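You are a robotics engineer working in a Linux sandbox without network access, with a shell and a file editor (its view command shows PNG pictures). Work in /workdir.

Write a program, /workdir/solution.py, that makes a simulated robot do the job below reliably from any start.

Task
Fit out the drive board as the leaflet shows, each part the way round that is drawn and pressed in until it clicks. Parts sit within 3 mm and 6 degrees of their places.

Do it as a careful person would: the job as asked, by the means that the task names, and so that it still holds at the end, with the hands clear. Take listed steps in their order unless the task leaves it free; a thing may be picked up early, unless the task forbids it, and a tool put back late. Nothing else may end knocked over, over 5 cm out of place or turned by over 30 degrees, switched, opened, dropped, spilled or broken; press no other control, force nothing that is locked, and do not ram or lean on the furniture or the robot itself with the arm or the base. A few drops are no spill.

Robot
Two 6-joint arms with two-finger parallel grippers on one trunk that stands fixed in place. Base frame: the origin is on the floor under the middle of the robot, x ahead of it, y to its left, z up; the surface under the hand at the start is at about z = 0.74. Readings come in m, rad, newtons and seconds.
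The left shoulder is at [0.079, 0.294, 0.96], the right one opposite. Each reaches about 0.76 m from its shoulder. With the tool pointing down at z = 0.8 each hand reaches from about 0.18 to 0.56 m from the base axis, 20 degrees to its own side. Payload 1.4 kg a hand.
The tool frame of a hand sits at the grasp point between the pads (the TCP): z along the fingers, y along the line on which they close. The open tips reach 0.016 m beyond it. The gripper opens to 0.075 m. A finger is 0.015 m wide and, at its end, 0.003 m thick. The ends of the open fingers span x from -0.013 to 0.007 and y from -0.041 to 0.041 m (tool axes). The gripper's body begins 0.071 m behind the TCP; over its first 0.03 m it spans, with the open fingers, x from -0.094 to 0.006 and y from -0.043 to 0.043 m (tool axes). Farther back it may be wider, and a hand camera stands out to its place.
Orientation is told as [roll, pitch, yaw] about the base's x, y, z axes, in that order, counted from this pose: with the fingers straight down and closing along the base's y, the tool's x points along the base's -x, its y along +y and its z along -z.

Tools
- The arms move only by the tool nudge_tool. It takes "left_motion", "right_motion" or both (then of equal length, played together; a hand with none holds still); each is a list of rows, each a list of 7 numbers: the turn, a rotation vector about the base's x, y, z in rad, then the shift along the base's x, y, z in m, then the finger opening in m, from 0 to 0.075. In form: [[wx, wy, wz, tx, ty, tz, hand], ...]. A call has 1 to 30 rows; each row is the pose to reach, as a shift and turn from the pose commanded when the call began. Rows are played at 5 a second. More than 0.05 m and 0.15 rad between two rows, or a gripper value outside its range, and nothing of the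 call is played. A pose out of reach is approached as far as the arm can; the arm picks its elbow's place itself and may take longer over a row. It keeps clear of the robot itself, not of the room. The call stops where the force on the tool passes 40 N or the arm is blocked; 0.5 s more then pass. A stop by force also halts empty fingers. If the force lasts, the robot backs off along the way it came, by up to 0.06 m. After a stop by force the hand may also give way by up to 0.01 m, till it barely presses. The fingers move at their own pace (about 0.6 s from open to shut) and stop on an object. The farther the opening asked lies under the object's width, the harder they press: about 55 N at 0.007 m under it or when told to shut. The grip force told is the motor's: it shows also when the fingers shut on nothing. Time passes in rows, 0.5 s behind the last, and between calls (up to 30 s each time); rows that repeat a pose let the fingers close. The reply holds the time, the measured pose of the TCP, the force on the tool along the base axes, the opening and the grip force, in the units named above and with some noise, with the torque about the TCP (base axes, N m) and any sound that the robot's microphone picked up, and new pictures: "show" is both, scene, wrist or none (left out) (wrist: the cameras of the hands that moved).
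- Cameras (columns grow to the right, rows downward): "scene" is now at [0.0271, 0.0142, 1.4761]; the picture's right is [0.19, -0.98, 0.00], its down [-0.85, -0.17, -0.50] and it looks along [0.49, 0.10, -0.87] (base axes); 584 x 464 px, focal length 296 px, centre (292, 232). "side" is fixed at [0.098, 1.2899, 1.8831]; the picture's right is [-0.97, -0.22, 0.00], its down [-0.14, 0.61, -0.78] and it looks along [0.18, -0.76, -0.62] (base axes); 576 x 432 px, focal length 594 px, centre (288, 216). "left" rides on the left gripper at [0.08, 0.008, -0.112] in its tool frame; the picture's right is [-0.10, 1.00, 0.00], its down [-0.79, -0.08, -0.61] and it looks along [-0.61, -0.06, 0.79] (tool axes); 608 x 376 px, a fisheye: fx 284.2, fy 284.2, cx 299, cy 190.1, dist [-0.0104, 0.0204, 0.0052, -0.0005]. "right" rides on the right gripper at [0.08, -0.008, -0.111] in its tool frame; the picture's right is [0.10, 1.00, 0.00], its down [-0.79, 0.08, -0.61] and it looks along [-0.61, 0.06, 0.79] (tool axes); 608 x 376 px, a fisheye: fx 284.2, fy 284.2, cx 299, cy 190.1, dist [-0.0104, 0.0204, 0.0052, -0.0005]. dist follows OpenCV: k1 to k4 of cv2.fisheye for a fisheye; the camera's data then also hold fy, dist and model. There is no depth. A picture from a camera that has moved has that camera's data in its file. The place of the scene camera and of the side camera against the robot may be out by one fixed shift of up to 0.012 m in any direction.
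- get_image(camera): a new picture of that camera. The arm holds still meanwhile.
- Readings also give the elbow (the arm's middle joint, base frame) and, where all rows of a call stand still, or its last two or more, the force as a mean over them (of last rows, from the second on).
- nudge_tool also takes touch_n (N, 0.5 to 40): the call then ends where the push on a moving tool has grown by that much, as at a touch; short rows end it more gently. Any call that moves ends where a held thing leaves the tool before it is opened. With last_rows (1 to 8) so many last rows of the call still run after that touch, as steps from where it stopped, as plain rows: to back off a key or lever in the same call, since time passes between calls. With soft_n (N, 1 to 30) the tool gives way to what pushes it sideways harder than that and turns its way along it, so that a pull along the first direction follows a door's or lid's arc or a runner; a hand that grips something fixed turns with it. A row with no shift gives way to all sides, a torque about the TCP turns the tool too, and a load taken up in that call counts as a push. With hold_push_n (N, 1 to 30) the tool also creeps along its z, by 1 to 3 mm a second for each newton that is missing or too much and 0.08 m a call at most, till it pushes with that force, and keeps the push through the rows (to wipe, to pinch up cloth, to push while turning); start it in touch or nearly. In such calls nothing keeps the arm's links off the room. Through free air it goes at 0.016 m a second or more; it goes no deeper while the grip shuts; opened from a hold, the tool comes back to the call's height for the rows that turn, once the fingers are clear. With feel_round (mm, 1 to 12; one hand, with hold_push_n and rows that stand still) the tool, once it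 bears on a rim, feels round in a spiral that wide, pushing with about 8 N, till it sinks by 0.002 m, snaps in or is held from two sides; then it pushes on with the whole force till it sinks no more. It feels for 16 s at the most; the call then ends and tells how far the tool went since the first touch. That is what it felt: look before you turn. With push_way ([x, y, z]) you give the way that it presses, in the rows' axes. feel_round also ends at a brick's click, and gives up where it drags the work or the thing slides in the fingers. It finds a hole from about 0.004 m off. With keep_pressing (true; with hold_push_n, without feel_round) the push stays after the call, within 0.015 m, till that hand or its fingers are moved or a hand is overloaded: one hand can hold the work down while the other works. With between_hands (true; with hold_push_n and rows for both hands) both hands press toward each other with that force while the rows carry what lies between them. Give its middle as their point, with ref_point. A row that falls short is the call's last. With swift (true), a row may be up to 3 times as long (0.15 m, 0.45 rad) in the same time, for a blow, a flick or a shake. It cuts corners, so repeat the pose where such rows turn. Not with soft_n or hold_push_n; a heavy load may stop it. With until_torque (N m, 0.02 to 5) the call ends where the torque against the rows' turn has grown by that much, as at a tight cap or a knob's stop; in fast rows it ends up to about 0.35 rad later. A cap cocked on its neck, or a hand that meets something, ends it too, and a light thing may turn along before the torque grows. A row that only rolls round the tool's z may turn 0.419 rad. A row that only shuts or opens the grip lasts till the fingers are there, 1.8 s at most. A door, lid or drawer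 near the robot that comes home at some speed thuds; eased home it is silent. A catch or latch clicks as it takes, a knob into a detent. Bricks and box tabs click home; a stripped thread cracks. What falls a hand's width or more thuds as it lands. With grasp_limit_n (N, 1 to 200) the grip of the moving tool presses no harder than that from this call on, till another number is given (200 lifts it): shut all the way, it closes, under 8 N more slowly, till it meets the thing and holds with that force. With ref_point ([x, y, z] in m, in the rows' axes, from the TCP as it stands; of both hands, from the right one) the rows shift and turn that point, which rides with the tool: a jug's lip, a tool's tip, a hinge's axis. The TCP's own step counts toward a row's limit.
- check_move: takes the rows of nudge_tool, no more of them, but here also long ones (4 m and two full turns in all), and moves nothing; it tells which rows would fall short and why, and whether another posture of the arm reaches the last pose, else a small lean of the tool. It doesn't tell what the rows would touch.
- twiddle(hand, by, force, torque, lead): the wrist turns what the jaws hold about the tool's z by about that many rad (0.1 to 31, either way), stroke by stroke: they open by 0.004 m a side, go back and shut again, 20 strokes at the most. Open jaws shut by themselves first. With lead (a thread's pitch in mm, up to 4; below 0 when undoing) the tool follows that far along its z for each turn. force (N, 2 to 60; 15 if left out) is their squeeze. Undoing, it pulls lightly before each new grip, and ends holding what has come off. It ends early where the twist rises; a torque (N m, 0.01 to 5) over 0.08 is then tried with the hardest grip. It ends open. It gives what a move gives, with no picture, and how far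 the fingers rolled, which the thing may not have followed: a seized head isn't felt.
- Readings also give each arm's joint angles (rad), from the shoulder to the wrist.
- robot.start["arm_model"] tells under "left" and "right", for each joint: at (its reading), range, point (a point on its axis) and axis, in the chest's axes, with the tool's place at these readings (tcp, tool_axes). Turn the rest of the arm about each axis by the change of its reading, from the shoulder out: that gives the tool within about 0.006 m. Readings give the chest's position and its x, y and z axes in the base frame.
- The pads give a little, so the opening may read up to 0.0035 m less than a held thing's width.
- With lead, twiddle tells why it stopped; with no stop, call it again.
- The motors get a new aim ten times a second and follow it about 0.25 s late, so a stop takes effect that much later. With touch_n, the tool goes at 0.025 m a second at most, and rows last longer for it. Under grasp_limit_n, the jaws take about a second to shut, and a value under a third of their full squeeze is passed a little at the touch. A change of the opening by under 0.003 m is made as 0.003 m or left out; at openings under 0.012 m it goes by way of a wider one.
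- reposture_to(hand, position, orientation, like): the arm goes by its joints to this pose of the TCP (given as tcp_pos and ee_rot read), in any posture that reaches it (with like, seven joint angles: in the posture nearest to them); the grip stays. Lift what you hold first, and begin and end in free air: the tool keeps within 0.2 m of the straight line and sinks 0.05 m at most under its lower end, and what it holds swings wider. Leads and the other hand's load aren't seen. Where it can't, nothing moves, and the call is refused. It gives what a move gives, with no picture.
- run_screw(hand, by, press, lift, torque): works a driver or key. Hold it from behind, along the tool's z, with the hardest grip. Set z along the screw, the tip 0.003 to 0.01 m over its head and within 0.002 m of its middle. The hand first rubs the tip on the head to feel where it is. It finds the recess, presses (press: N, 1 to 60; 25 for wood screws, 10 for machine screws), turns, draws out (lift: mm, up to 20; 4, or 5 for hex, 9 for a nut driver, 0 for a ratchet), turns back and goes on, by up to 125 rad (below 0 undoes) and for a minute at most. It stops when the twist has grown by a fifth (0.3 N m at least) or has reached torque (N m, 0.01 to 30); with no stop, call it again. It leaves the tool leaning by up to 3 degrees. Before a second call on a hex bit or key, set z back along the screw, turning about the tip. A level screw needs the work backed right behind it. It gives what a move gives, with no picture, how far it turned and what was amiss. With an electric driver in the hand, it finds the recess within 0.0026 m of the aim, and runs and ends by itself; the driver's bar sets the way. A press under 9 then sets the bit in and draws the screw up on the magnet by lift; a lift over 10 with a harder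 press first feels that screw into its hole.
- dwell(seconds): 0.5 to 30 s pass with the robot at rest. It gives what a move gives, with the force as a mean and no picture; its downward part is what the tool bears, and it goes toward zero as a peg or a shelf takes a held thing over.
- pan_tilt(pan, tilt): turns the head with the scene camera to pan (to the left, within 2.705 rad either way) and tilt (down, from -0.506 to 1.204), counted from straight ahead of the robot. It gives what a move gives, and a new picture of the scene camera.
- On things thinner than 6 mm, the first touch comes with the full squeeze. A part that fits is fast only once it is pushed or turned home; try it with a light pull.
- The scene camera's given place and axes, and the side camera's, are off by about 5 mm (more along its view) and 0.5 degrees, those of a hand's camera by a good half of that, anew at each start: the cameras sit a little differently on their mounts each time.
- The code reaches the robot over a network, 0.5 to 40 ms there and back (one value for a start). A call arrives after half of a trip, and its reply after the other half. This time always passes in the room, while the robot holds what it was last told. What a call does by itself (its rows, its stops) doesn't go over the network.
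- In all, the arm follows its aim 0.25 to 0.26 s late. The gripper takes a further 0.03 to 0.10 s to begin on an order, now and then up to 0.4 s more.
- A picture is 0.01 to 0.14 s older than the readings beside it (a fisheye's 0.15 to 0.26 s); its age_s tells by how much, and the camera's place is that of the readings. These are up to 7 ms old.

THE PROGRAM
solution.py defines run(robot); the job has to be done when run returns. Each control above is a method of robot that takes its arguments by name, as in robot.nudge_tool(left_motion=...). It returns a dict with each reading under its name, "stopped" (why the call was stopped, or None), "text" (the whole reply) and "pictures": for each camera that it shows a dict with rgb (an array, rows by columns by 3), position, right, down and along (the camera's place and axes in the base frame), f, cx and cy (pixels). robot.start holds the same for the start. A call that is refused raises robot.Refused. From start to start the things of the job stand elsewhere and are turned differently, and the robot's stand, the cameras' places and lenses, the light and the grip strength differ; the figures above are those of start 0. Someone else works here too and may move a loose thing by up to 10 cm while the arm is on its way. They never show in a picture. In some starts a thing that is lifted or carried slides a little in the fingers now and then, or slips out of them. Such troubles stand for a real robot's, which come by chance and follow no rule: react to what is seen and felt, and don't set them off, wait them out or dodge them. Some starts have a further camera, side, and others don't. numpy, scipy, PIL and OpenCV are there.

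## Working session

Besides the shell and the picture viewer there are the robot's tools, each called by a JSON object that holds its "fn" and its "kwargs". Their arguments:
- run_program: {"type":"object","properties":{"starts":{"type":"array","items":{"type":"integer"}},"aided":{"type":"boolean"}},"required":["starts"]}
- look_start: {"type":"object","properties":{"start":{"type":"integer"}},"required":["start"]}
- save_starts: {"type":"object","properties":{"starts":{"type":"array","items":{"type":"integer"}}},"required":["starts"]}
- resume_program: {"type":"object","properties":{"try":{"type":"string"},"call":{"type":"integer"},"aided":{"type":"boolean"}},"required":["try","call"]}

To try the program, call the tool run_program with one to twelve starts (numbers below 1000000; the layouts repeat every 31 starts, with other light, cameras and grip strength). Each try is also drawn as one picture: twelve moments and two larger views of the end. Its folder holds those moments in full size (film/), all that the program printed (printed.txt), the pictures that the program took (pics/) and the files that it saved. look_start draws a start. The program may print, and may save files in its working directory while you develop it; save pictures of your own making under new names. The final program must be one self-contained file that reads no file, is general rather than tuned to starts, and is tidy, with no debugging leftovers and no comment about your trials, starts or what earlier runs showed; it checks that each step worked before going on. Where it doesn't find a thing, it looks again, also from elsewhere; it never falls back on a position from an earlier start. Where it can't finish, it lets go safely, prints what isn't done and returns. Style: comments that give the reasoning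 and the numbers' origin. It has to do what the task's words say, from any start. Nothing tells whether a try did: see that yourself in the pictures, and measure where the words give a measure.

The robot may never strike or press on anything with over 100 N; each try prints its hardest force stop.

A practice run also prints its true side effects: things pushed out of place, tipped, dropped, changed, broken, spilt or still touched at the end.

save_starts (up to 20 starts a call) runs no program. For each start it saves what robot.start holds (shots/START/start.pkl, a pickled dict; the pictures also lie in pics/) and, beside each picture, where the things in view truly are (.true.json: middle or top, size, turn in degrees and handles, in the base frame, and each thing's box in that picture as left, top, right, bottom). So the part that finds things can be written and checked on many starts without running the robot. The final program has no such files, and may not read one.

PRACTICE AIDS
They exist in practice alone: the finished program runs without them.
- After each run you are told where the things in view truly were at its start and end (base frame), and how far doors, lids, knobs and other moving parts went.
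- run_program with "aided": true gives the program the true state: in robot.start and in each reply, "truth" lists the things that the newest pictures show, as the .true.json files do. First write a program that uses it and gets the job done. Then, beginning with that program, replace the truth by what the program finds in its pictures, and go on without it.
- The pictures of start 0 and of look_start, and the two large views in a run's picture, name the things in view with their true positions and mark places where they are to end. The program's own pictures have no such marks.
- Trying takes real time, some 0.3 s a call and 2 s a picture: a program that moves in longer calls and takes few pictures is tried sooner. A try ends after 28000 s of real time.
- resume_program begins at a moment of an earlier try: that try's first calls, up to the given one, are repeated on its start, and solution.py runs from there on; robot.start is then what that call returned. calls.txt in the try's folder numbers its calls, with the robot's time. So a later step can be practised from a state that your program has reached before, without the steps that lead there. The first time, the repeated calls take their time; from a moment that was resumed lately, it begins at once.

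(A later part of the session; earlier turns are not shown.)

```bash
cd /workdir && cat src/g_bench.py src/h_travel.py
```

```text
# ---------------------------------------------------------------- what is where

# The robot's own mounting slab and the feet of its arms, in the base frame.
ROBOT = Shape([box((-70, 175), 930, (740, 880), "grey", edges=False)]
              + [box((0, 125), about(y, 120), (880, 1050), "grey", edges=False) for y in (-300, 300)])
# The work area about the board, in its frame. Beside it stand the tools of other jobs, up to 0.1 m tall.
AREA = np.array([(-0.26, -0.44), (0.25, 0.4)])
NEIGHBOURS = Shape([box((-140, 400), ys, (-28, 72), "grey", edges=False) for ys in ((-800, -455), (425, 800))])
MAT = Shape([box((-240, 150), (-440, 280), (-29, -28), "mat", edges=False)])
NEXT_TABLE = Shape([box((-255, 400), (303, 800), (-29, -28), "white", edges=False)])
LEAFLET_SLOPE = np.tan(60 * DEG)
# What there is to find, the big things first, since they explain much of the pictures.
WANTED = {TRAY: 1, HOLDER: 1, STAND: 1, CARD: 1, RED: 3, PURPLE: 3, BLUE: 1, GREEN: 1, YELLOW: 1, JUMPER: 1, RELAY: 2}
# Agreement with the pictures from which a pose is believed, and from which no other one is sought.
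CONVINCING, CERTAIN = 0.3, 0.62
ANY_WAY = Rotation.random(700, random_state=1).as_matrix()  # no way of lying is much over 20 degrees from one of these


class Thing:
    def __init__(self, kind, T):
        self.kind, self.T, self.seat = kind, T, None
        self.sure = True  # False once a picture has shown that it isn't here any more
        self.facing = 0  # the evidence so far that it is this way round

    @property
    def middle(self):
        return carry(self.T, self.kind.middle)

    def check_way_round(self, views, others):
        """A driver's outline is the same both ways round, so its stripe is weighed by itself."""
        if self.kind in (RED, PURPLE):
            patches = [Patch(view, self.middle, self.kind.radius, MM, others, size=40) for view in views]
            self.facing += sum(patch.preference(self.kind.shape, self.T, self.T @ HALF_TURN) for patch in patches)
            if self.facing < 0:
                self.T, self.facing = self.T @ HALF_TURN, -self.facing


def settled(kind, T):
    """The nearest pose in which a part lies still on the bench."""
    rest = max(kind.rests, key=lambda pair: pair[0][2, :3] @ T[2, :3])[0]
    R = Rotation.align_vectors([EZ], [T[:3, :3] @ rest[2, :3]])[0].as_matrix() @ T[:3, :3]
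    return pose(R, np.r_[(carry(T, kind.middle) - R @ kind.middle)[:2], BENCH + rest[2, 3]])


def bench_grid(xs, ys):
    return np.stack(np.broadcast_arrays(xs[:, None], ys[None], BENCH), -1)


class Bench:
    """The robot's knowledge of the work place. All poses are in one frame, which is tied to the board once found."""

    def __init__(self):
        self.board, self.things, self.ground = None, [], Relief([(ROBOT, np.eye(4))])
        self.views = []  # the pictures that were taken since a thing was last moved

    def loose(self):
        return [t for t in self.things if t.kind.grips and not t.seat]

    def lacks(self, kind):
        return WANTED[kind] - sum(t.kind is kind for t in self.things)

    def is_filled(self, seat):
        return any(t.seat is seat for t in self.things)

    def take(self, thing):
        self.things.remove(thing)
        self.views = []

    def scene(self, *without):
        return [(BOARD, self.board), (NEXT_TABLE, self.board)] + [(t.kind.shape, t.T) for t in self.things if t not in without]

    def relief(self, *without, seated=()):
        if self.board is None:
            return self.ground
        return Relief(self.scene(*without) + [(seat.kind.shape, self.board @ seat.T) for seat in seated], self.ground.heights)

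    def find_board(self, view):
        """The board's place to about 0.02 m, from the head's camera. Most of the bench ahead is mat."""
        ahead = bench_grid(np.arange(0.3, 0.65, 0.01), np.arange(-0.4, 0.3, 0.01)).reshape(-1, 3)
        view.rgb = view.raw * np.float32(PALETTE[MAT_FACE] / usual_colour(view.sample(view.project(ahead), view.raw)))
        T = pose(p=(0.5, 0, BENCH + BOARD_HEIGHT))
        for reach, turns in ((0.25, [0]), (0.04, range(-9, 10, 3))):
            patch = Patch(view, T[:3, 3], 0.17, reach, size=45)
            mean, _, T = max((patch.slide(BOARD, twisted(T, np.r_[EZ * a * DEG, 0, 0, 0])) for a in turns),
                             key=lambda match: match[1])
        self.board = T
        return mean

    def find_leaflets(self, view):
        """The leaflets are big white sheets on ramps behind the board. The head's camera shows where their feet are."""
        step = 4 * MM
        xs, ys = self.board[0, 3] + np.arange(0.13, 0.45, step), self.board[1, 3] + np.arange(-0.6, 0.268, step)
        lightness, redness, _ = np.moveaxis(tone(view.sample(view.project(bench_grid(xs, ys)))) - LOOK_TONES[MAT_FACE, 0], -1, 0)
        _, labels, stats, _ = cv2.connectedComponentsWithStats(np.uint8((redness > 0.08) & (lightness > -0.1)))
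        sheets = (labels > 0) & (stats[labels, cv2.CC_STAT_AREA] * step ** 2 > 0.008)
        feet = median_filter(np.where(sheets.any(0), xs[sheets.argmax(0)], xs[-1]), 23, mode="nearest") - 6 * MM
        x, y = (corner + np.arange(size) * MM for corner, size in zip(Relief.CORNER, Relief.SIZE))
        ramps = np.clip((x[:, None] - np.interp(y, ys, feet, right=xs[-1])) * LEAFLET_SLOPE, 0, 0.3)
        self.ground = Relief([(ROBOT, np.eye(4)), (NEIGHBOURS, self.board)], np.float32(BENCH + ramps))

    def balance(self, view):
        """Scale the picture's colours so that the mat, and the board where it fills the view, look as usual."""
        height, width = view.raw.shape[:2]
        uv = np.stack(np.meshgrid(np.arange(5, width, 9), np.arange(5, height, 9)), -1).reshape(-1, 2)
        uv = uv[view.shows(uv, 25)]
        faces = faces_of(cast(view.with_hand(self.scene() + [(MAT, self.board)]), view.T[:3, 3], view.rays(uv)))
        colours = view.raw[uv[:, 1], uv[:, 0]]
        on_mat, on_board = faces == MAT_FACE, faces == PCB_FACE
        if on_mat.sum() > 40:
            gain = PALETTE[MAT_FACE] / usual_colour(colours[on_mat])
        elif on_board.sum() > 40:
            gain = view.gain * PALETTE[PCB_FACE, 1] / np.median(colours[on_board, 1] * view.gain[1])
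        else:
            gain = view.gain
        if view.reliable_gain:
            # From picture to picture only the exposure changes, and by less than a third.
            gain = view.gain * np.clip(np.mean(gain / view.gain), 0.75, 1.33)
        view.rgb = view.raw * np.float32(gain)
        return gain

    def aim_at_board(self, view):
        """Turn a camera whose direction is some degrees off till the board is where the picture shows it."""
        for reach in (0.07, 0.015):
            patch = Patch(view, self.board[:3, 3], 0.17, reach, size=50)
            sight = unit(self.board[:3, 3] - view.T[:3, 3])
            rolls = [turn(sight * a * reach / 0.07 * DEG) for a in range(-8, 9, 2)]
            found = [(patch.best(BOARD, pose(R @ self.board[:3, :3], self.board[:3, 3])), R) for R in rolls]
            (_, _, pixel), roll = max(found, key=lambda pair: pair[0][1])
            view.T = pose(roll.T @ turn(np.cross(view.rays(pixel)[0], sight)) @ view.T[:3, :3], view.T[:3, 3])

    def locate_camera(self, arm, view, others=(), reaches=(4, 2)):
        """Fit the board in a hand's picture. That gives the camera's true pose, which the arm learns from."""
        tool = view.T @ inverse(arm.mount)
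        lever = np.eye(6)
        lever[3:, :3] = np.cross(self.board[:3, 3] - tool[:3, 3], np.eye(3))
        doubt = 4 * lever @ arm.errors.doubt(view.reading) @ lever.T
        loose = [(t.kind.shape, t.T) for t in self.things] + list(others)
        fit = fit_edges([view], BOARD, self.board, np.linalg.inv(doubt), loose, reaches)
        if fit.share > 0.2 and fit.share * fit.count > 40:
            view.T = self.board @ inverse(fit.T) @ view.T
            covariance = np.linalg.inv(lever.T @ fit.information @ lever + stiffness(30, 100))
            arm.errors.learn(view.reading, view.T @ inverse(arm.mount), covariance)
            arm.local = twist_between(arm.errors.true(view.reading), view.T @ inverse(arm.mount))
            return fit
        return None

    def spots(self, view, kind):
        """Points on the bench or the board where a picture shows a kind's colour unexplained, with their strength."""
        height, width = view.raw.shape[:2]
        uv = np.stack(np.meshgrid(np.arange(0, width, 2), np.arange(0, height, 2)), -1)
        rays, tones = view.rays(uv), tone(view.rgb[::2, ::2])
        hits = cast(view.with_hand(self.scene()), view.T[:3, 3], rays)
        depth = np.minimum(hits[0], (BENCH - view.T[2, 3]) / np.minimum(rays[:, 2], -1e-3))
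        points = view.T[:3, 3] + rays * (depth + 0.008 / np.minimum(rays[:, 2], -0.3))[:, None]
        on_board = carry(inverse(self.board), points)[:, :2]
        usable = ((on_board > AREA[0]) & (on_board < AREA[1])).all(1) & (hits[1] < len(self.scene()))
        usable = view.shows(uv) & (usable & (self.ground.room(points[:, None], 1) > 0)).reshape(uv.shape[:2])
        face = 2 * MATERIALS.index(kind.colour)
        own = np.maximum(likeness(tones, face), likeness(tones, face + 1))
        other = ordinariness(tones, faces_of(hits).reshape(uv.shape[:2]))
        blur = 0.007 * view.f[0] / 2 / max(1.2 * (view.T[2, 3] - BENCH), 0.15)
        strength = cv2.GaussianBlur(np.float32(usable * own / (own + 3 * other + 0.2)), (0, 0), blur)
        peaks = (strength == cv2.dilate(strength, np.ones((7, 7)))) & (strength > 0.08) & usable
        return [(strength.flat[k], points[k]) for k in np.flatnonzero(peaks)]

    def best_views(self, kind, point):
        """Up to three near pictures in which little hides a point."""
        radius, worth = 0.6 * min(kind.radius, 0.04), []
        ring = point + radius * np.array([(0, 0, 0.3), (1, 0, 0), (-1, 0, 0), (0, 1, 0), (0, -1, 0)])
        for view in self.views:
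            to = ring - view.T[:3, 3]
            depth = cast(view.with_hand(self.scene()), view.T[:3, 3], unit(to))[0]
            seen = view.shows(view.project(ring), 5) & (depth > np.linalg.norm(to, axis=1) - radius)
            worth.append(seen.mean() ** 3 / np.linalg.norm(to[0]))
        return [self.views[k] for k in np.argsort(worth)[::-1][:3] if worth[k] > 0.3 * max(worth)]

    def slots(self, kind):
        """Poses in which a part may stand upright in something."""
        if kind is CARD:
            in_stand = [t.T @ way @ IN_STAND for t in self.things if t.kind is STAND for way in (np.eye(4), HALF_TURN)]
            return in_stand + [self.board @ SEATS[0].T]
        return [self.board @ seat.T for seat in SEATS if seat.kind is kind]

    def is_slotted(self, kind, T):
        return T[2, 2] > 0.97 and any(gap(T, slot)[0] < 0.014 for slot in self.slots(kind))

    def best_fit(self, kind, views, guesses, prior):
        """Fit each guess and choose the best. Outside a slot, a pose that cuts into something counts less."""
        others, relief, found = self.scene(), self.relief(), []
        core = kind.middle + 0.88 * (outline_of(kind) - kind.middle)
        for T in guesses:
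            T = fit_part(views, kind, T, prior, others, (6, 3)).T
            sunk = 0 if self.is_slotted(kind, T) else max(-relief.room(carry(T, core), 0) - MM, 0)
            found.append((agreement(views, kind, T, others) - min(sunk / 0.015, 0.4), T))
        return max(found, key=lambda pair: pair[0])

    def examine(self, kind, point, views):
        """How well the pictures agree with a thing lying near a point, or standing in a slot there, and its pose."""
        guesses = [T for T in self.slots(kind) if np.linalg.norm((T[:3, 3] - point)[:2]) < kind.radius]
        for view in views[:2]:
            found = []
            for rest, _ in kind.distinct_rests:
                middle = carry(rest, kind.middle)
                patch = Patch(view, np.r_[point[:2], BENCH + middle[2]], kind.radius, max(0.02, 0.9 * kind.radius), self.scene())
                # Steps of heading that move the thing's ends by about 6 mm.
                for heading in np.linspace(0, 2 * np.pi, 4 * int(kind.radius / 0.004), endpoint=False):
                    T = pose(turn(EZ * heading), np.r_[point[:2], BENCH]) @ shifted(rest, -middle * [1, 1, 0])
                    found.append(patch.slide(kind.shape, T)[1:])
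            guesses += [T for _, T in sorted(found, key=lambda guess: -guess[0])[:4]]
        return self.best_fit(kind, views, guesses, stiffness((0.5, 0.5, 8), (4, 4, 0.7)))

    def examine_freely(self, kind, point, views, lying):
        """The same for a part that leans on something or has fallen on the board. Two pictures give its height."""
        patches = [Patch(view, point, kind.radius, 0.02, self.scene(), size=14) for view in views[:2]]
        guesses = []
        for R in ANY_WAY:
            T = pose(R, point - R @ kind.middle)
            normal, pull, total = 0.02 * np.eye(3), 0.02 * point, 0
            for patch in patches:
                _, score, pixel = patch.best(kind.shape, T)
                ray = patch.view.rays(pixel)[0]
                across = np.eye(3) - np.outer(ray, ray)
                normal, pull, total = normal + across, pull + across @ patch.view.T[:3, 3], total + score
            T = shifted(T, np.linalg.solve(normal, pull) - point)
            guesses.append((total, shifted(T, EZ * max(BENCH - carry(T, kind.shape.corners)[:, 2].min(), 0))))
        guesses = [T for _, T in sorted(guesses, key=lambda guess: -guess[0])[:10]] + [lying, shifted(lying, 3 * MM * EZ)]
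        prior = stiffness(8, 3)
        return self.best_fit(kind, views, [fit_part(views, kind, T, prior, self.scene(), (6,)).T for T in guesses], prior)

    def search(self, kind, hints):
        """The poses at which the pictures show things of a kind that are not known yet, the clearest first."""
        count, found, tried = self.lacks(kind), [], []
        known = [t.middle for t in self.things if t.kind.colour == kind.colour]
        spots = sorted((spot for view in self.views for spot in self.spots(view, kind)), key=lambda spot: -spot[0])

        def is_new(point, others, apart=0.8 * kind.radius):
            return all(np.linalg.norm((point - other)[:2]) > apart for other in others)

        def distinct():
            found.sort(key=lambda match: -match[0])
            middles = [carry(match[1], kind.middle) for match in found]
            return [match for k, match in enumerate(found) if is_new(middles[k], known + middles[:k])]

        for point in hints + [point for _, point in spots]:
            certain = [carry(T, kind.middle) for score, T, *_ in distinct() if score > CERTAIN]
            if len(tried) < count + 4 and is_new(point, known + certain) and is_new(point, tried, 0.018):
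                tried.append(point)
                if views := self.best_views(kind, point + 0.005 * EZ):
                    found.append((*self.examine(kind, point, views), point, views))
        relief = self.relief()
        for score, T, point, views in sorted(found, key=lambda match: -match[0])[:count + 2] if kind.grips else ():
            settling = [match for match in distinct() if match[0] > (CONVINCING if self.is_slotted(kind, match[1]) else CERTAIN)]
            wanted = sum(match[0] > score or self.is_slotted(kind, match[1]) for match in settling) < count
            if wanted and relief.room(carry(T, outline_of(kind)) * [1, 1, 0] + EZ * (BENCH + MM), 3) < 0:
                # More freedom lets a wrong pose fit better too, so a part is only taken to lean if that is clearly better.
                score, T = self.examine_freely(kind, carry(T, kind.middle) if score > CONVINCING else point, views, T)
                found.append((score - 0.06, T, point, views))
        return [(score, T, views) for score, T, _, views in distinct()]

    def review(self):
        """Find again what has moved, and find what is lacking."""
        doubted = [t for t in self.things if not t.sure]
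        if any(t.kind is CARD and not t.seat and t.T[2, 2] > 0.95 for t in doubted):
            doubted += [t for t in self.things if t.kind is STAND]
        self.things = [t for t in self.things if t not in doubted]
        for kind in filter(self.lacks, WANTED):
            before = [t for t in doubted if t.kind is kind]
            hints = [t.middle for t in before] + [t.middle for t in self.things if (kind, t.kind) == (CARD, STAND)]
            for score, T, views in self.search(kind, hints)[:self.lacks(kind)]:
                if score > CONVINCING:
                    thing = Thing(kind, T)
                    thing.seat = next((t.seat for t in before if np.linalg.norm(t.middle - thing.middle) < 3 * MM), None)
                    thing.check_way_round(views, self.scene())
                    self.things.append(thing)


@functools.cache
def outline_of(kind):
    return surface_points(kind.shape.solids, 5)


def fit_part(views, kind, T, prior, others, reaches):
    """fit_edges with the prior taken about the part's middle and not about its origin."""
    lever = np.eye(6)
    lever[3:, :3] = np.cross(T[:3, :3] @ kind.middle, np.eye(3))
    return fit_edges(views, kind.shape, T, lever.T @ prior @ lever, others, reaches)


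def agreement(views, kind, T, others):
    """How well a pose explains the pictures, by its colours and by its edges."""
    colours, edges = [], []
    for view in views:
        colours.append(Patch(view, carry(T, kind.middle), kind.radius, MM, others).best(kind.shape, T)[0])
        found = Edges(view, kind.shape, T, others, 2)
        edges.append(found.match(T, 1.0)[1][~found.crease])
    return 0.2 * np.mean(colours) + np.hstack(edges).sum() / max(len(np.hstack(edges)), 20)


# Slips of a part in the jaws, in the tool's frame: turns about the pads' middle, and shifts, mostly out of the jaws.
SLIPS = np.array([shifted(turned(np.eye(4), EY * a * DEG, 8 * MM * EZ), np.array([x, 0, z]) * MM)
                  for a in range(-30, 31, 10) for x in (-5, 0, 5) for z in (-4, 0, 4, 8)])
SLIP_SUSPECTED, SLIP_MARGIN = 0.3, 0.06


# ---------------------------------------------------------------- getting about


def raised(arm, T, height):
    """The pose lifted to at least that height, and drawn toward the shoulder as far as the reach demands."""
    if T[2, 3] >= height:
        return T
    T = shifted(T, EZ * (height - T[2, 3]))
    for _ in range(15):
        if arm.ease(T) > 0:
            return T
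        T = shifted(T, 0.01 * unit((shoulder(arm.side) - T[:3, 3]) * [1, 1, 0]))
    return None


def swing_between(side, A, B, bulge):
    """Readings from A to B in steps that a row may take. All joints turn evenly, with a bulge added on the way."""
    a, b = joints_for(side, A), joints_for(side, B)
    share = np.linspace(0, 1, 80)[:, None]
    joints = a + share * (b - a) + np.sin(np.pi * share) * bulge
    if slack(joints).min() < min(slack(a), slack(b), 0.1) - 0.01:
        return None
    way, last = [], A
    for T, ahead in itertools.pairwise(link_frames(side, q)[6] for q in joints[1:]):
        distance, angle = gap(last, ahead)
        if distance > 0.04 or angle > 0.13:
            way.append(last := T)
    return way + [B]


def is_free(relief, arm, T, hand):
    balls = arm_points(arm.side, joints_for(arm.side, T))
    return relief.room(carry(T, hand), 14) > 0.012 and relief.room(balls[balls[:, 0] > 0.2], 45) > 0.045


def apartness(arm, T, hand, other):
    """How much farther (m) than it should the arm at a pose stays from the other arm at a pose of its own."""
    balls = [arm_points(a.side, joints_for(a.side, P)) for a, P in ((arm, T), (arm.other, other))]
    return min(cdist(*balls).min() - 0.12, cdist(carry(T, hand), balls[1]).min() - 0.065,
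               hand_clearance(carry(inverse(other) @ T, hand), arm.other.opening) - 0.015)


def travel(arm, T, relief, jaws=None):
    """Up, across and down to a pose, at the least height that clears everything. The jaws move once the hand is up.

    If the direct ways are barred, as by the other arm, ever wider detours are tried.
    """
    hand = [*hand_points(arm.opening), *hand_points(arm.opening if jaws is None else jaws)]
    if arm.load:
        hand.append(carry(inverse(arm.hold), surface_points(arm.load.kind.shape.solids, 10)))
    hand, here, other, ends = np.vstack(hand), arm.T, arm.other.T, []
    # Where the hands are close at the start or at the goal, it is enough that they come no closer.
    least = min(0, *(apartness(arm, P, hand, other) - 0.003 for P in (here, T)))

    def is_clear(P):
        return is_free(relief, arm, P, hand) and apartness(arm, P, hand, other) > least

    for height in BENCH + np.array([0.05, 0.08, 0.11, 0.14, 0.18, 0.23, 0.3]):
        A, B = raised(arm, here, height), raised(arm, T, height)
        if A is not None and B is not None and is_clear(A) and is_clear(B):
            if all(apartness(arm, P, hand, other) > least - 0.005 for P in between(here, A) + between(B, T)):
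                ends.append((A, B))
    bulges = np.random.default_rng(0).normal(size=(120, 6)) * np.linspace(0.15, 0.6, 120)[:, None]
    for (A, B), bulge in [(pair, 0) for pair in ends] + list(zip(itertools.cycle(ends), bulges)):
        start, end = arm.reading if A is here else arm.reading_for(A), arm.errors.reading_for(B)
        across = swing_between(arm.side, start, end, bulge)
        if across and all(map(is_clear, map(arm.errors.true, across[-2::-1]))):
            arm.local = np.zeros(6)
            up = [] if A is here else between(arm.reading, start)
            down = [] if B is T else between(end, arm.reading_for(T), 0.03)
            if jaws is not None:
                arm.follow(up)
                up = []
            arm.follow(up + across + down, jaws)
            return
    raise Trouble(f"there is no free way for the {arm.name} arm")


def parking(side):
    return pose(aimed(0.6 * side, 0), (0.27, 0.46 * side, 1.0))


LOOKING = attitudes(range(-135, 136, 15), range(-20, 71, 10), (0, 45, -45, 90, -90))
# Places in the camera's frame that lie in the upper half of its picture, clear of the fingers, and a cost for each.
SIGHTS, SIGHT_COSTS = (np.array(column) for column in zip(*[
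    (distance * unit(np.array([right, -up, 1])), cost) for distance in (0.18, 0.22, 0.26, 0.3, 0.35)
    for right, up, cost in ((0, 0.21, 0), (0, 0.42, 0.3), (0.4, 0.25, 0.5), (-0.4, 0.25, 0.5))]))


def from_side(heading, slope, distance):
    """A wish for a camera that looks toward a heading, at a slope from straight down (degrees), from that far."""
    eye = -distance * aimed(heading * DEG, slope * DEG)[:, 2]
    return lambda offsets: np.linalg.norm(offsets - eye, axis=1) / 0.05


def viewpoint(arm, points, wish, relief, scene, rivals):
    """The best tool pose for seeing some points past a scene, clear of the other arm at each of its rival poses.

    The wish gives the cost of camera places, counted from the points' middle. The hand stays higher than the
    tallest loose thing, the card in its stand, in case that has been moved.
    """
    middle, hand = points.mean(0), np.vstack(hand_points(WIDEST))
    tools = poses(LOOKING[:, None], middle - carry(arm.mount, SIGHTS) @ LOOKING.transpose(0, 2, 1))
    eyes, ease = (tools @ arm.mount)[:, :3, 3], arm.ease(tools)
    cost = wish(eyes - middle) + np.tile(SIGHT_COSTS, len(LOOKING)) + np.abs(tools[:, 2, 1]) + np.exp(-np.abs(ease) / 0.2)
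    order = np.flatnonzero(ease > 0.12)
    rough = carry_all(tools[order], hand[::9])
    free = (relief.room(rough, 18) > 0.02) & (rough[..., 2].min(1) > BENCH + 0.08)
    for other in rivals:
        free[free] = hand_clearance(carry(inverse(other), rough[free]), arm.other.opening) > 0.035
    best, least = None, np.inf
    for k in sorted(order[free], key=cost.__getitem__)[:400]:
        if cost[k] >= least:
            break
        to = points - eyes[k]
        total = cost[k] + 5 * (cast(scene, eyes[k], unit(to))[0] < np.linalg.norm(to, axis=1)).mean()
        if total < least and is_free(relief, arm, shifted(tools[k], -0.01 * EZ), hand):
            if all(apartness(arm, tools[k], hand, other) > 0.015 for other in rivals):
                best, least = tools[k], total
    if best is None:
        raise Trouble(f"the {arm.name} hand finds no place to look from")
    return best
```

```bash
cd /workdir && cat src/i_job.py src/j_run.py
```

```text
# ---------------------------------------------------------------- the job

# Where parts may be set down: between the board and the bench's front edge, in the board's frame.
STAGE = np.array([(-0.215, -0.3, 0), (0, -0.3, 0), (0, 0.27, 0), (-0.215, 0.27, 0)])
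# Looks of the left hand, mirrored for the right one: the point in the board's frame, then the arguments of from_side.
FIRST_LOOKS = [((-0.16, 0.22), 20, 25, 0.3), ((0.07, 0.17), -15, 25, 0.3), ((-0.13, 0.03), 0, 25, 0.3), ((-0.02, 0.06), -85, 35, 0.27)]
FURTHER_LOOKS = [((0.13, 0.05), -70, 30, 0.24), ((0.1, 0.24), 0, 20, 0.24), ((-0.17, 0.08), -60, 20, 0.24),
                 ((-0.08, 0.27), -30, 20, 0.24), ((0, 0.05), 0, 10, 0.24), ((-0.1, 0.2), -110, 30, 0.24)]
STROKE_FORCE = 6  # N


class Job:
    def __init__(self, robot):
        self.robot, self.bench = robot, Bench()
        self.arms = [Arm(robot, name) for name in SIDES]
        self.arms[0].other, self.arms[1].other = self.arms[::-1]
        self.dislikes = {}  # for each kind, what its holds cost extra after they failed, by arm and hold
        self.tried = None  # the kind, arm and hold that are being tried

    # ------------------------------------------------------------ looking

    def park(self, arm):
        if gap(arm.T, parking(arm.side))[0] > 0.04:
            travel(arm, parking(arm.side), self.bench.relief())

    def face(self, arm, point, wish):
        """Turn a hand's camera on a patch of the bench."""
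        patch = point + 0.025 * np.array([(x, y, 0.2) for x in (-1, 0, 1) for y in (-1, 0, 1)])
        relief = self.bench.relief()
        travel(arm, viewpoint(arm, patch, wish, relief, self.bench.scene(), [arm.other.T]), relief, WIDEST)

    def on_bench(self, arm, x, y):
        return carry(self.bench.board, (x, arm.side * y, -BOARD_HEIGHT))

    def survey(self):
        """Find the board with the head's camera, and all else with the hands' cameras, which learn their errors on it."""
        bench = self.bench
        for arm in self.arms:
            self.park(arm)
        overview = View(self.robot.pan_tilt(pan=0.0, tilt=1.0)["pictures"]["scene"])
        bench.find_board(overview)
        bench.find_leaflets(overview)
        for arm in self.arms:
            views = []
            for place, heading, slope, distance in FIRST_LOOKS:
                self.face(arm, self.on_bench(arm, *place), from_side(arm.side * heading, slope, distance))
                views.append(arm.picture())
                bench.balance(views[-1])
            self.park(arm)
            arm.fit_mount(views)
            for k in (2, 3, 1, 0):
                arm.local = np.zeros(6)
                arm.place(views[k])
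                bench.balance(views[k])
                if not arm.errors.sights:
                    bench.aim_at_board(views[k])
                bench.locate_camera(arm, views[k], reaches=(10, 6, 3, 2))
                gain = bench.balance(views[k])
                arm.gain = gain if arm.gain is None else arm.gain
            arm.local = np.zeros(6)
            bench.views += views
        bench.review()

    def look(self, arm):
        """A picture from a hand. The board in it tells where the hand truly is."""
        view, other = arm.picture(), arm.other
        view.hand += [(shape, inverse(view.T) @ T) for shape, T in whole_hand(other.T, other.opening)]
        bare = list(view.hand)
        view.hand += [(a.load.kind.shape, inverse(view.T) @ a.load_pose) for a in self.arms if a.load]
        self.bench.balance(view)
        view.placed = self.bench.locate_camera(arm, view, reaches=(8, 4, 2)) is not None
        view.hand = bare
        return view

    def seek(self, kinds):
        """Look round the places of things that have moved, then all over the bench, till those kinds are complete."""
        bench, looks = self.bench, []
        for thing in [t for t in bench.things if not t.sure]:
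            arm = min(self.arms, key=lambda a: np.linalg.norm(shoulder(a.side) - thing.middle))
            looks += [(arm, np.r_[thing.middle[:2], BENCH], arm.side * heading, 20, 0.26) for heading in (0, -70)]
        first = len(looks)
        for group in (FURTHER_LOOKS[:1], FURTHER_LOOKS[1:]):
            looks += [(arm, self.on_bench(arm, *place), arm.side * heading, *more) for arm in self.arms for place, heading, *more in group]
        for count, (arm, point, *side) in enumerate(looks, 1):
            self.park(arm.other)
            self.face(arm, point, from_side(*side))
            bench.views.append(self.look(arm))
            if count >= first:
                bench.review()
                if not any(map(bench.lacks, kinds)):
                    return
        raise Trouble("not in sight: " + ", ".join(kind.name for kind in kinds if bench.lacks(kind)))

    def refit(self, arm, thing):
        """Fit a thing that is at rest in a new picture. Without the board in view, it gives the hand's height."""
        view, others = self.look(arm), self.bench.scene(thing)
        prior = stiffness((0.6, 0.6, 5), (4, 4, 0.8 if view.placed else 3))
        fit = fit_part([view], thing.kind, thing.T, prior, others, (8, 4, 2))
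        score = agreement([view], thing.kind, fit.T, others)
        self.bench.views = [view]
        if score < CONVINCING:
            thing.sure = False
            raise Trouble(f"the {thing.kind.name} isn't where it was")
        rise = 0 if view.placed else (carry(fit.T, thing.kind.middle) - thing.middle)[2]
        arm.local[5] -= rise
        thing.T = fit.T
        thing.check_way_round([view], others)
        thing.T = shifted(thing.T, -rise * EZ)
        return score

    def find_load(self, arm, watched=False):
        """Check how a part sits in the jaws, where it can only slide, and turn about the line on which they close.

        The hand's own camera lies in that plane and judges depth poorly, so alone it is only believed about a slip.
        """
        views = [self.look(a) for a in (arm, arm.other)[:1 + watched]]
        if arm.has_lost_load:
            raise Trouble(f"the {arm.load.kind.name} has slipped out of the {arm.name} hand")
        kind, others, tool = arm.load.kind, self.bench.scene(), arm.T
        prior = stiffness((0.7, 4, 0.7), (2.5, 0.4, 2.5), tool)

        def fitted(start):
            T = fit_part(views, kind, start, prior, others, (6, 3, 2)).T
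            return agreement(views, kind, T, others), T

        score, T = fitted(arm.load_pose)
        if score < SLIP_SUSPECTED:
            starts = sorted(tool @ SLIPS @ inverse(arm.hold), key=lambda S: -agreement(views, kind, S, others))
            score, T = max([(score + SLIP_MARGIN, T)] + [fitted(S) for S in starts[:4]], key=lambda pair: pair[0])
        if watched or score > agreement(views, kind, arm.load_pose, others) + 2 * SLIP_MARGIN:
            arm.hold = inverse(T) @ tool
        return score

    # ------------------------------------------------------------ handling

    def take(self, thing, pick, aside):
        """Come down on a part with two looks on the way, grasp it and lift it."""
        arm, hold, relief = pick.arm, pick.hold, self.bench.relief(thing)
        plays = [play for play in (0.014, 0.01) if relief.room(carry(thing.T @ hold, hand_points(pick.span + play)[0]), 3) > MM]
        self.tried = thing.kind, arm, pick.number
        self.park(arm.other)
        travel(arm, shifted(thing.T @ hold, HOVER * EZ), self.bench.relief(), pick.span + max(plays, default=0.007))
        for height, step in ((0.012, 0.015), (0, 0.008)):
            planned = thing.T
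            self.refit(arm, thing)
            distance, angle = gap(planned @ hold, thing.T @ hold)
            if distance > 0.008 or angle > 10 * DEG:
                raise Trouble(f"the {thing.kind.name} lies otherwise than it seemed")
            arm.go(shifted(thing.T @ hold, height * EZ), step, within=0.01 if height else 0.001)
        self.grasp(arm, thing, thing.T, pick.number, pick.span)
        self.bench.take(thing)
        if aside or pick.span != holds_of(thing.kind).width[pick.number]:
            arm.meant = None
        arm.go(shifted(arm.T, 0.036 * EZ), step=0.01)
        self.find_load(arm)

    def grasp(self, arm, thing, T, number, span):
        """Shut the jaws on a part at pose T. They centre it and mostly turn it square; the pads give by up to 3.5 mm."""
        holds, opened = holds_of(thing.kind), arm.jaws
        hold, width = holds.T[number], holds.width[number]
        arm.wait(3, jaws=0)
        if not width - 4 * MM < arm.opening < span + 1.5 * MM:
            arm.wait(3, jaws=max(opened, arm.opening + 0.006))
            thing.sure = False
            raise Trouble(f"the {arm.name} hand didn't get the {thing.kind.name} as meant")
        H, square = inverse(T) @ arm.T, arm.opening < width + 1.5 * MM
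        if square:
            H = turned(H, np.cross(H[:3, 1], hold[:3, 1]), thing.kind.middle)
        arm.load, arm.width, arm.meant = thing, width if square else round(arm.opening + MM, 3), number
        arm.hold = shifted(H, H[:3, 1] * ((hold - H)[:3, 3] @ H[:3, 1]))

    def let_go(self, arm, T):
        thing, arm.load = arm.load, None
        thing.T = T
        self.bench.things.append(thing)
        arm.wait(3, jaws=arm.opening + 0.008)
        arm.go(shifted(arm.T, HOVER * EZ), step=0.012)
        return thing

    def set_down(self, arm, T):
        self.park(arm.other)
        travel(arm, shifted(T, 0.02 * EZ) @ arm.hold, self.bench.relief())
        self.find_load(arm)
        arm.go(T @ arm.hold, step=0.008, within=0.001)
        self.refit(arm, self.let_go(arm, settled(arm.load.kind, arm.load_pose)))

    def hand_over(self, giver, number, meeting):
        """The other hand comes up along its fingers, guided by its own camera, and shuts before this one opens."""
        taker, thing, relief = giver.other, giver.load, self.bench.relief()
        hold, width = holds_of(thing.kind).T[number], holds_of(thing.kind).width[number]
        self.tried = thing.kind, taker, number
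        self.park(taker)
        travel(giver, meeting @ giver.hold, relief)
        planned = giver.hold
        self.find_load(giver)
        if giver.hold is not planned:
            raise Trouble(f"the {thing.kind.name} has slid in the {giver.name} hand")
        travel(taker, giver.load_pose @ hold @ STANDOFF, relief, width + PASSING_PLAY)
        try:
            for back, within in ((0.028, 0.01), (0, 0.001), (0, 0.001)):
                view = self.look(taker)
                prior = stiffness(1.2, 2 if view.placed else 4)
                seen = fit_part([view], thing.kind, giver.load_pose, prior, self.bench.scene(), (10, 6, 3, 2)).T
                target = seen @ hold @ pose(p=-back * EZ)
                if gap(taker.T, target)[0] > 1.2 * MM:
                    taker.go(target, step=0.012, within=within)
            self.grasp(taker, thing, seen, number, width)
            giver.load, thing.sure = None, True
            giver.wait(3, jaws=giver.width + PASSING_PLAY)
        finally:
            empty = taker if giver.load else giver
            empty.back_off(-0.07 * empty.T[:3, 2])
        self.park(giver)
        self.find_load(taker)

    def post_watcher(self, arm, T):
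        """Set the idle hand where its camera sees the held part at pose T across the other camera's line of sight."""
        tool, points = T @ arm.hold, carry(T, surface_points(arm.load.kind.shape.solids, 9))
        sight = unit((tool @ arm.mount)[:3, 3] - points.mean(0))

        def wish(offsets):
            ways = unit(offsets)
            return np.linalg.norm(offsets, axis=1) / 0.08 + 4 * (ways @ sight) ** 2 + 3 * np.abs(ways[:, 2] - 0.55)

        relief, scene = self.bench.relief(), self.bench.scene() + whole_hand(tool, arm.opening)
        rivals = [tool, shifted(tool, HOVER * EZ)]
        try:
            travel(arm.other, viewpoint(arm.other, points, wish, relief, scene, rivals), relief, WIDEST)
        except Trouble:
            return False
        return True

    def line_up(self, arm, goal, watched):
        """Bring the held part to a pose from above, in steps, with a look after each."""
        for count, height in enumerate((0.006, 0, 0, 0, 0)):
            arm.go(shifted(goal, height * EZ) @ arm.hold, step=0.01, within=0.003 if height else 0.0006)
            self.find_load(arm, watched and count < 2)
            miss = twist_between(arm.load_pose, goal)
            if not height and np.linalg.norm(miss[3:5]) < 0.6 * MM and np.linalg.norm(miss[:3]) < 1.5 * DEG:
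                break

    def plug(self, arm, seat, goal):
        """Line the part up over its socket, press it in till it clicks, and check that it stays there."""
        kind, mouth = arm.load.kind, shifted(goal, EZ * seat.depth)
        self.tried = kind, arm, arm.meant
        self.park(arm.other)
        travel(arm, shifted(mouth, 0.025 * EZ) @ arm.hold, self.bench.relief())
        watched = self.post_watcher(arm, mouth)
        self.find_load(arm, watched)
        for _ in range(3):
            self.line_up(arm, shifted(mouth, 2.5 * MM * EZ), watched)
            arm.clicked = False
            arm.play(between(arm.aim, shifted(arm.aim, EZ * (goal[2, 3] + 5 * MM - arm.load_pose[2, 3])), 0.004))
            arm.press(goal @ arm.hold, inverse(arm.hold)[:3, 3])
            self.find_load(arm, watched)
            if arm.clicked:
                thing = self.let_go(arm, goal)
                thing.seat = seat
                self.refit(arm, thing)
                return
            arm.back_off(EZ * (seat.depth + 0.008), 0.008)
            self.find_load(arm, watched)
        raise Trouble(f"the {kind.name} didn't click in")

    def slide(self, thing, arm, axes, way):
        """Rest the shut finger tips on a part and draw it along."""
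        tip, before = lowest_tips(axes[None])[0], thing.middle
        self.park(arm.other)
        travel(arm, pose(axes, way[0] + 0.035 * EZ - axes @ tip), self.bench.relief(), 0)
        self.refit(arm, thing)
        tools = poses(axes, way + thing.middle - before - axes @ tip)
        arm.go(shifted(tools[0], 5 * MM * EZ), step=0.012, within=0.001)
        aims = [arm.bearing(arm.reading_for(shifted(T, -2 * MM * EZ)), tip, STROKE_FORCE) for T in tools]
        thing.T, thing.sure = shifted(thing.T, way[-1] - way[0]), False
        arm.play(between(arm.aim, aims[0], 0.004) + aims[:1])
        arm.play(aims[1:] + aims[-1:])
        arm.back_off(0.035 * EZ)
        self.bench.views = []

    # ------------------------------------------------------------ deciding

    def plan(self, thing, relief=None):
        """The plan for a part and the first free seat of its kind."""
        bench, kind = self.bench, thing.kind
        seat = next(seat for seat in SEATS if seat.kind is kind and not bench.is_filled(seat))
        relief = relief or bench.relief(thing)
        dislike = self.dislikes.setdefault(kind, np.zeros((2, len(holds_of(kind).T))))
        return Plan(self.arms, seat, bench.board, relief, relief.free_spots(carry(bench.board, STAGE), 4), dislike)

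    def carry_on(self, arm):
        """Plug the held part in, pass it to the other hand or set it down, whichever is the cheapest way on."""
        plan, cost, goal, takers = self.plan(arm.load), np.inf, None, []
        if arm.meant is not None:
            cost, goal = plan.seat_pose(arm)
            takers = plan.takers(arm) if cost > PASSING + 0.5 else []
        stage_cost, stage = plan.stage_pose(arm) if min([cost] + [c for c, _ in takers]) > REGRASP + 2 else (np.inf, None)
        for taker_cost, number in takers:
            if taker_cost < min(cost, stage_cost):
                meeting = meeting_pose(arm, plan.holds.T[number], plan.relief)
                if meeting is not None:
                    return self.hand_over(arm, number, meeting)
        if min(cost, stage_cost) == np.inf:
            raise Trouble(f"there is no place for the {arm.load.kind.name}")
        if cost <= stage_cost:
            return self.plug(arm, plan.seat, goal)
        return self.set_down(arm, stage)

    def fetch(self, things, aside):
        """Take the handiest of some parts. If none can be taken, clear a neighbour away or slide one nearer."""
        bench = self.bench
        pick, thing = min(((self.plan(t).pick(t.T, aside), t) for t in things), key=lambda pair: pair[0].cost)
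        if pick.cost < np.inf:
            return self.take(thing, pick, aside)
        near = [t for t in bench.loose() if t is not thing and t.kind is not CARD and np.linalg.norm(t.middle - thing.middle) < 0.13]
        near.sort(key=lambda t: np.linalg.norm(t.middle - thing.middle))
        for other in near:
            if self.plan(thing, bench.relief(thing, other)).pick(thing.T, aside).cost < np.inf:
                pick = self.plan(other).pick(other.T, True)
                if pick.cost < np.inf:
                    return self.take(other, pick, True)
        for other in [t for t in things if t.kind is not CARD] + near:
            arm, axes, way = plan_stroke(self.arms, other, bench.relief(other))
            if arm is not None:
                return self.slide(other, arm, axes, way)
        raise Trouble(f"the {thing.kind.name} is out of reach")

    def will_be_awkward(self, thing):
        """Whether a part beyond the board's middle is much harder to take once the earlier steps are done."""
        bench, place = self.bench, [seat.kind for seat in SEATS].index(thing.kind)
        if place == 0 or carry(inverse(bench.board), thing.middle)[0] < 0:
            return False
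        gone = [t for t in bench.loose() if t.kind in [seat.kind for seat in SEATS[:place]]]
        later = bench.relief(thing, *gone, seated=SEATS[:place])
        cost = self.plan(thing, later).pick(thing.T, False).cost
        return cost == np.inf or cost > self.plan(thing).pick(thing.T, False).cost + REGRASP

    def tidy(self):
        """The move that is due before any new part is taken. Tells whether there was one."""
        holder = next((arm for arm in self.arms if arm.load), None)
        unsure = [t.kind for t in self.bench.things if not t.sure]
        if holder:
            self.carry_on(holder)
        elif unsure:
            self.seek(unsure)
        return bool(holder or unsure)

    def complete_survey(self):
        missing = [kind for kind in WANTED if kind.grips and self.bench.lacks(kind)]
        if missing:
            self.seek(missing)
        return True

    def gather(self):
        """Bring forward what the card and the drivers would shut off behind the board."""
        if self.tidy():
            return False
        awkward = [t for t in self.bench.loose() if self.will_be_awkward(t)]
        if awkward:
            self.fetch(awkward, True)
        return not awkward

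    def fill(self, seat):
        if self.tidy():
            return False
        if self.bench.is_filled(seat):
            return True
        things = [t for t in self.bench.loose() if t.kind is seat.kind]
        if things:
            self.fetch(things, False)
        else:
            self.seek([seat.kind])
        return False

    def recover(self):
        """After a trouble: note a part that has fallen, and think less of holds like the one that was tried."""
        for arm in self.arms:
            if arm.load:
                arm.wait(2)
                if arm.has_lost_load:
                    thing, arm.load = arm.load, None
                    thing.T, thing.sure = settled(thing.kind, arm.T @ inverse(arm.hold)), False
                    self.bench.things.append(thing)
                    self.bench.views, self.tried = [], None
        if self.tried:
            (kind, arm, number), self.tried = self.tried, None
            axes = holds_of(kind).T[:, :3, :3]
            self.dislikes[kind][self.arms.index(arm)] += 0.6 * ((axes * axes[number]).sum((1, 2)) > 1 + 2 * np.cos(20 * DEG))

    def persist(self, task, patience):
        """Make a task's moves till it says that it is done, through so many troubles. Tells whether it is."""
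        for _ in range(40):
            try:
                self.tried = None
                if task():
                    return True
            except (Trouble, self.robot.Refused) as trouble:
                print("Trying again:", trouble)
                self.recover()
                patience -= 1
                if patience == 0:
                    break
        return False

    def withdraw(self):
        """Set down whatever is still held and take both hands away."""
        holder = next((arm for arm in self.arms if arm.load), None)
        if holder:
            holder.meant = None
            self.carry_on(holder)
            return False
        self.arms.reverse()
        for arm in self.arms:
            self.park(arm)
        return True

    def work(self):
        self.survey()
        self.persist(self.complete_survey, 1)
        self.persist(self.gather, 4)
        for step in STEPS:
            if not all([self.persist(functools.partial(self.fill, seat), 10) for seat in step]):
                break


def run(robot):
    job = Job(robot)
    try:
        job.work()
    except (Trouble, robot.Refused) as trouble:
        print("Giving up:", trouble)
    job.persist(job.withdraw, 4)
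    undone = [f"{seat.kind.name} ({seat.name})" for seat in SEATS if not job.bench.is_filled(seat)]
    print("Not done: " + ", ".join(undone) if undone else "All parts are in and have clicked.")
```

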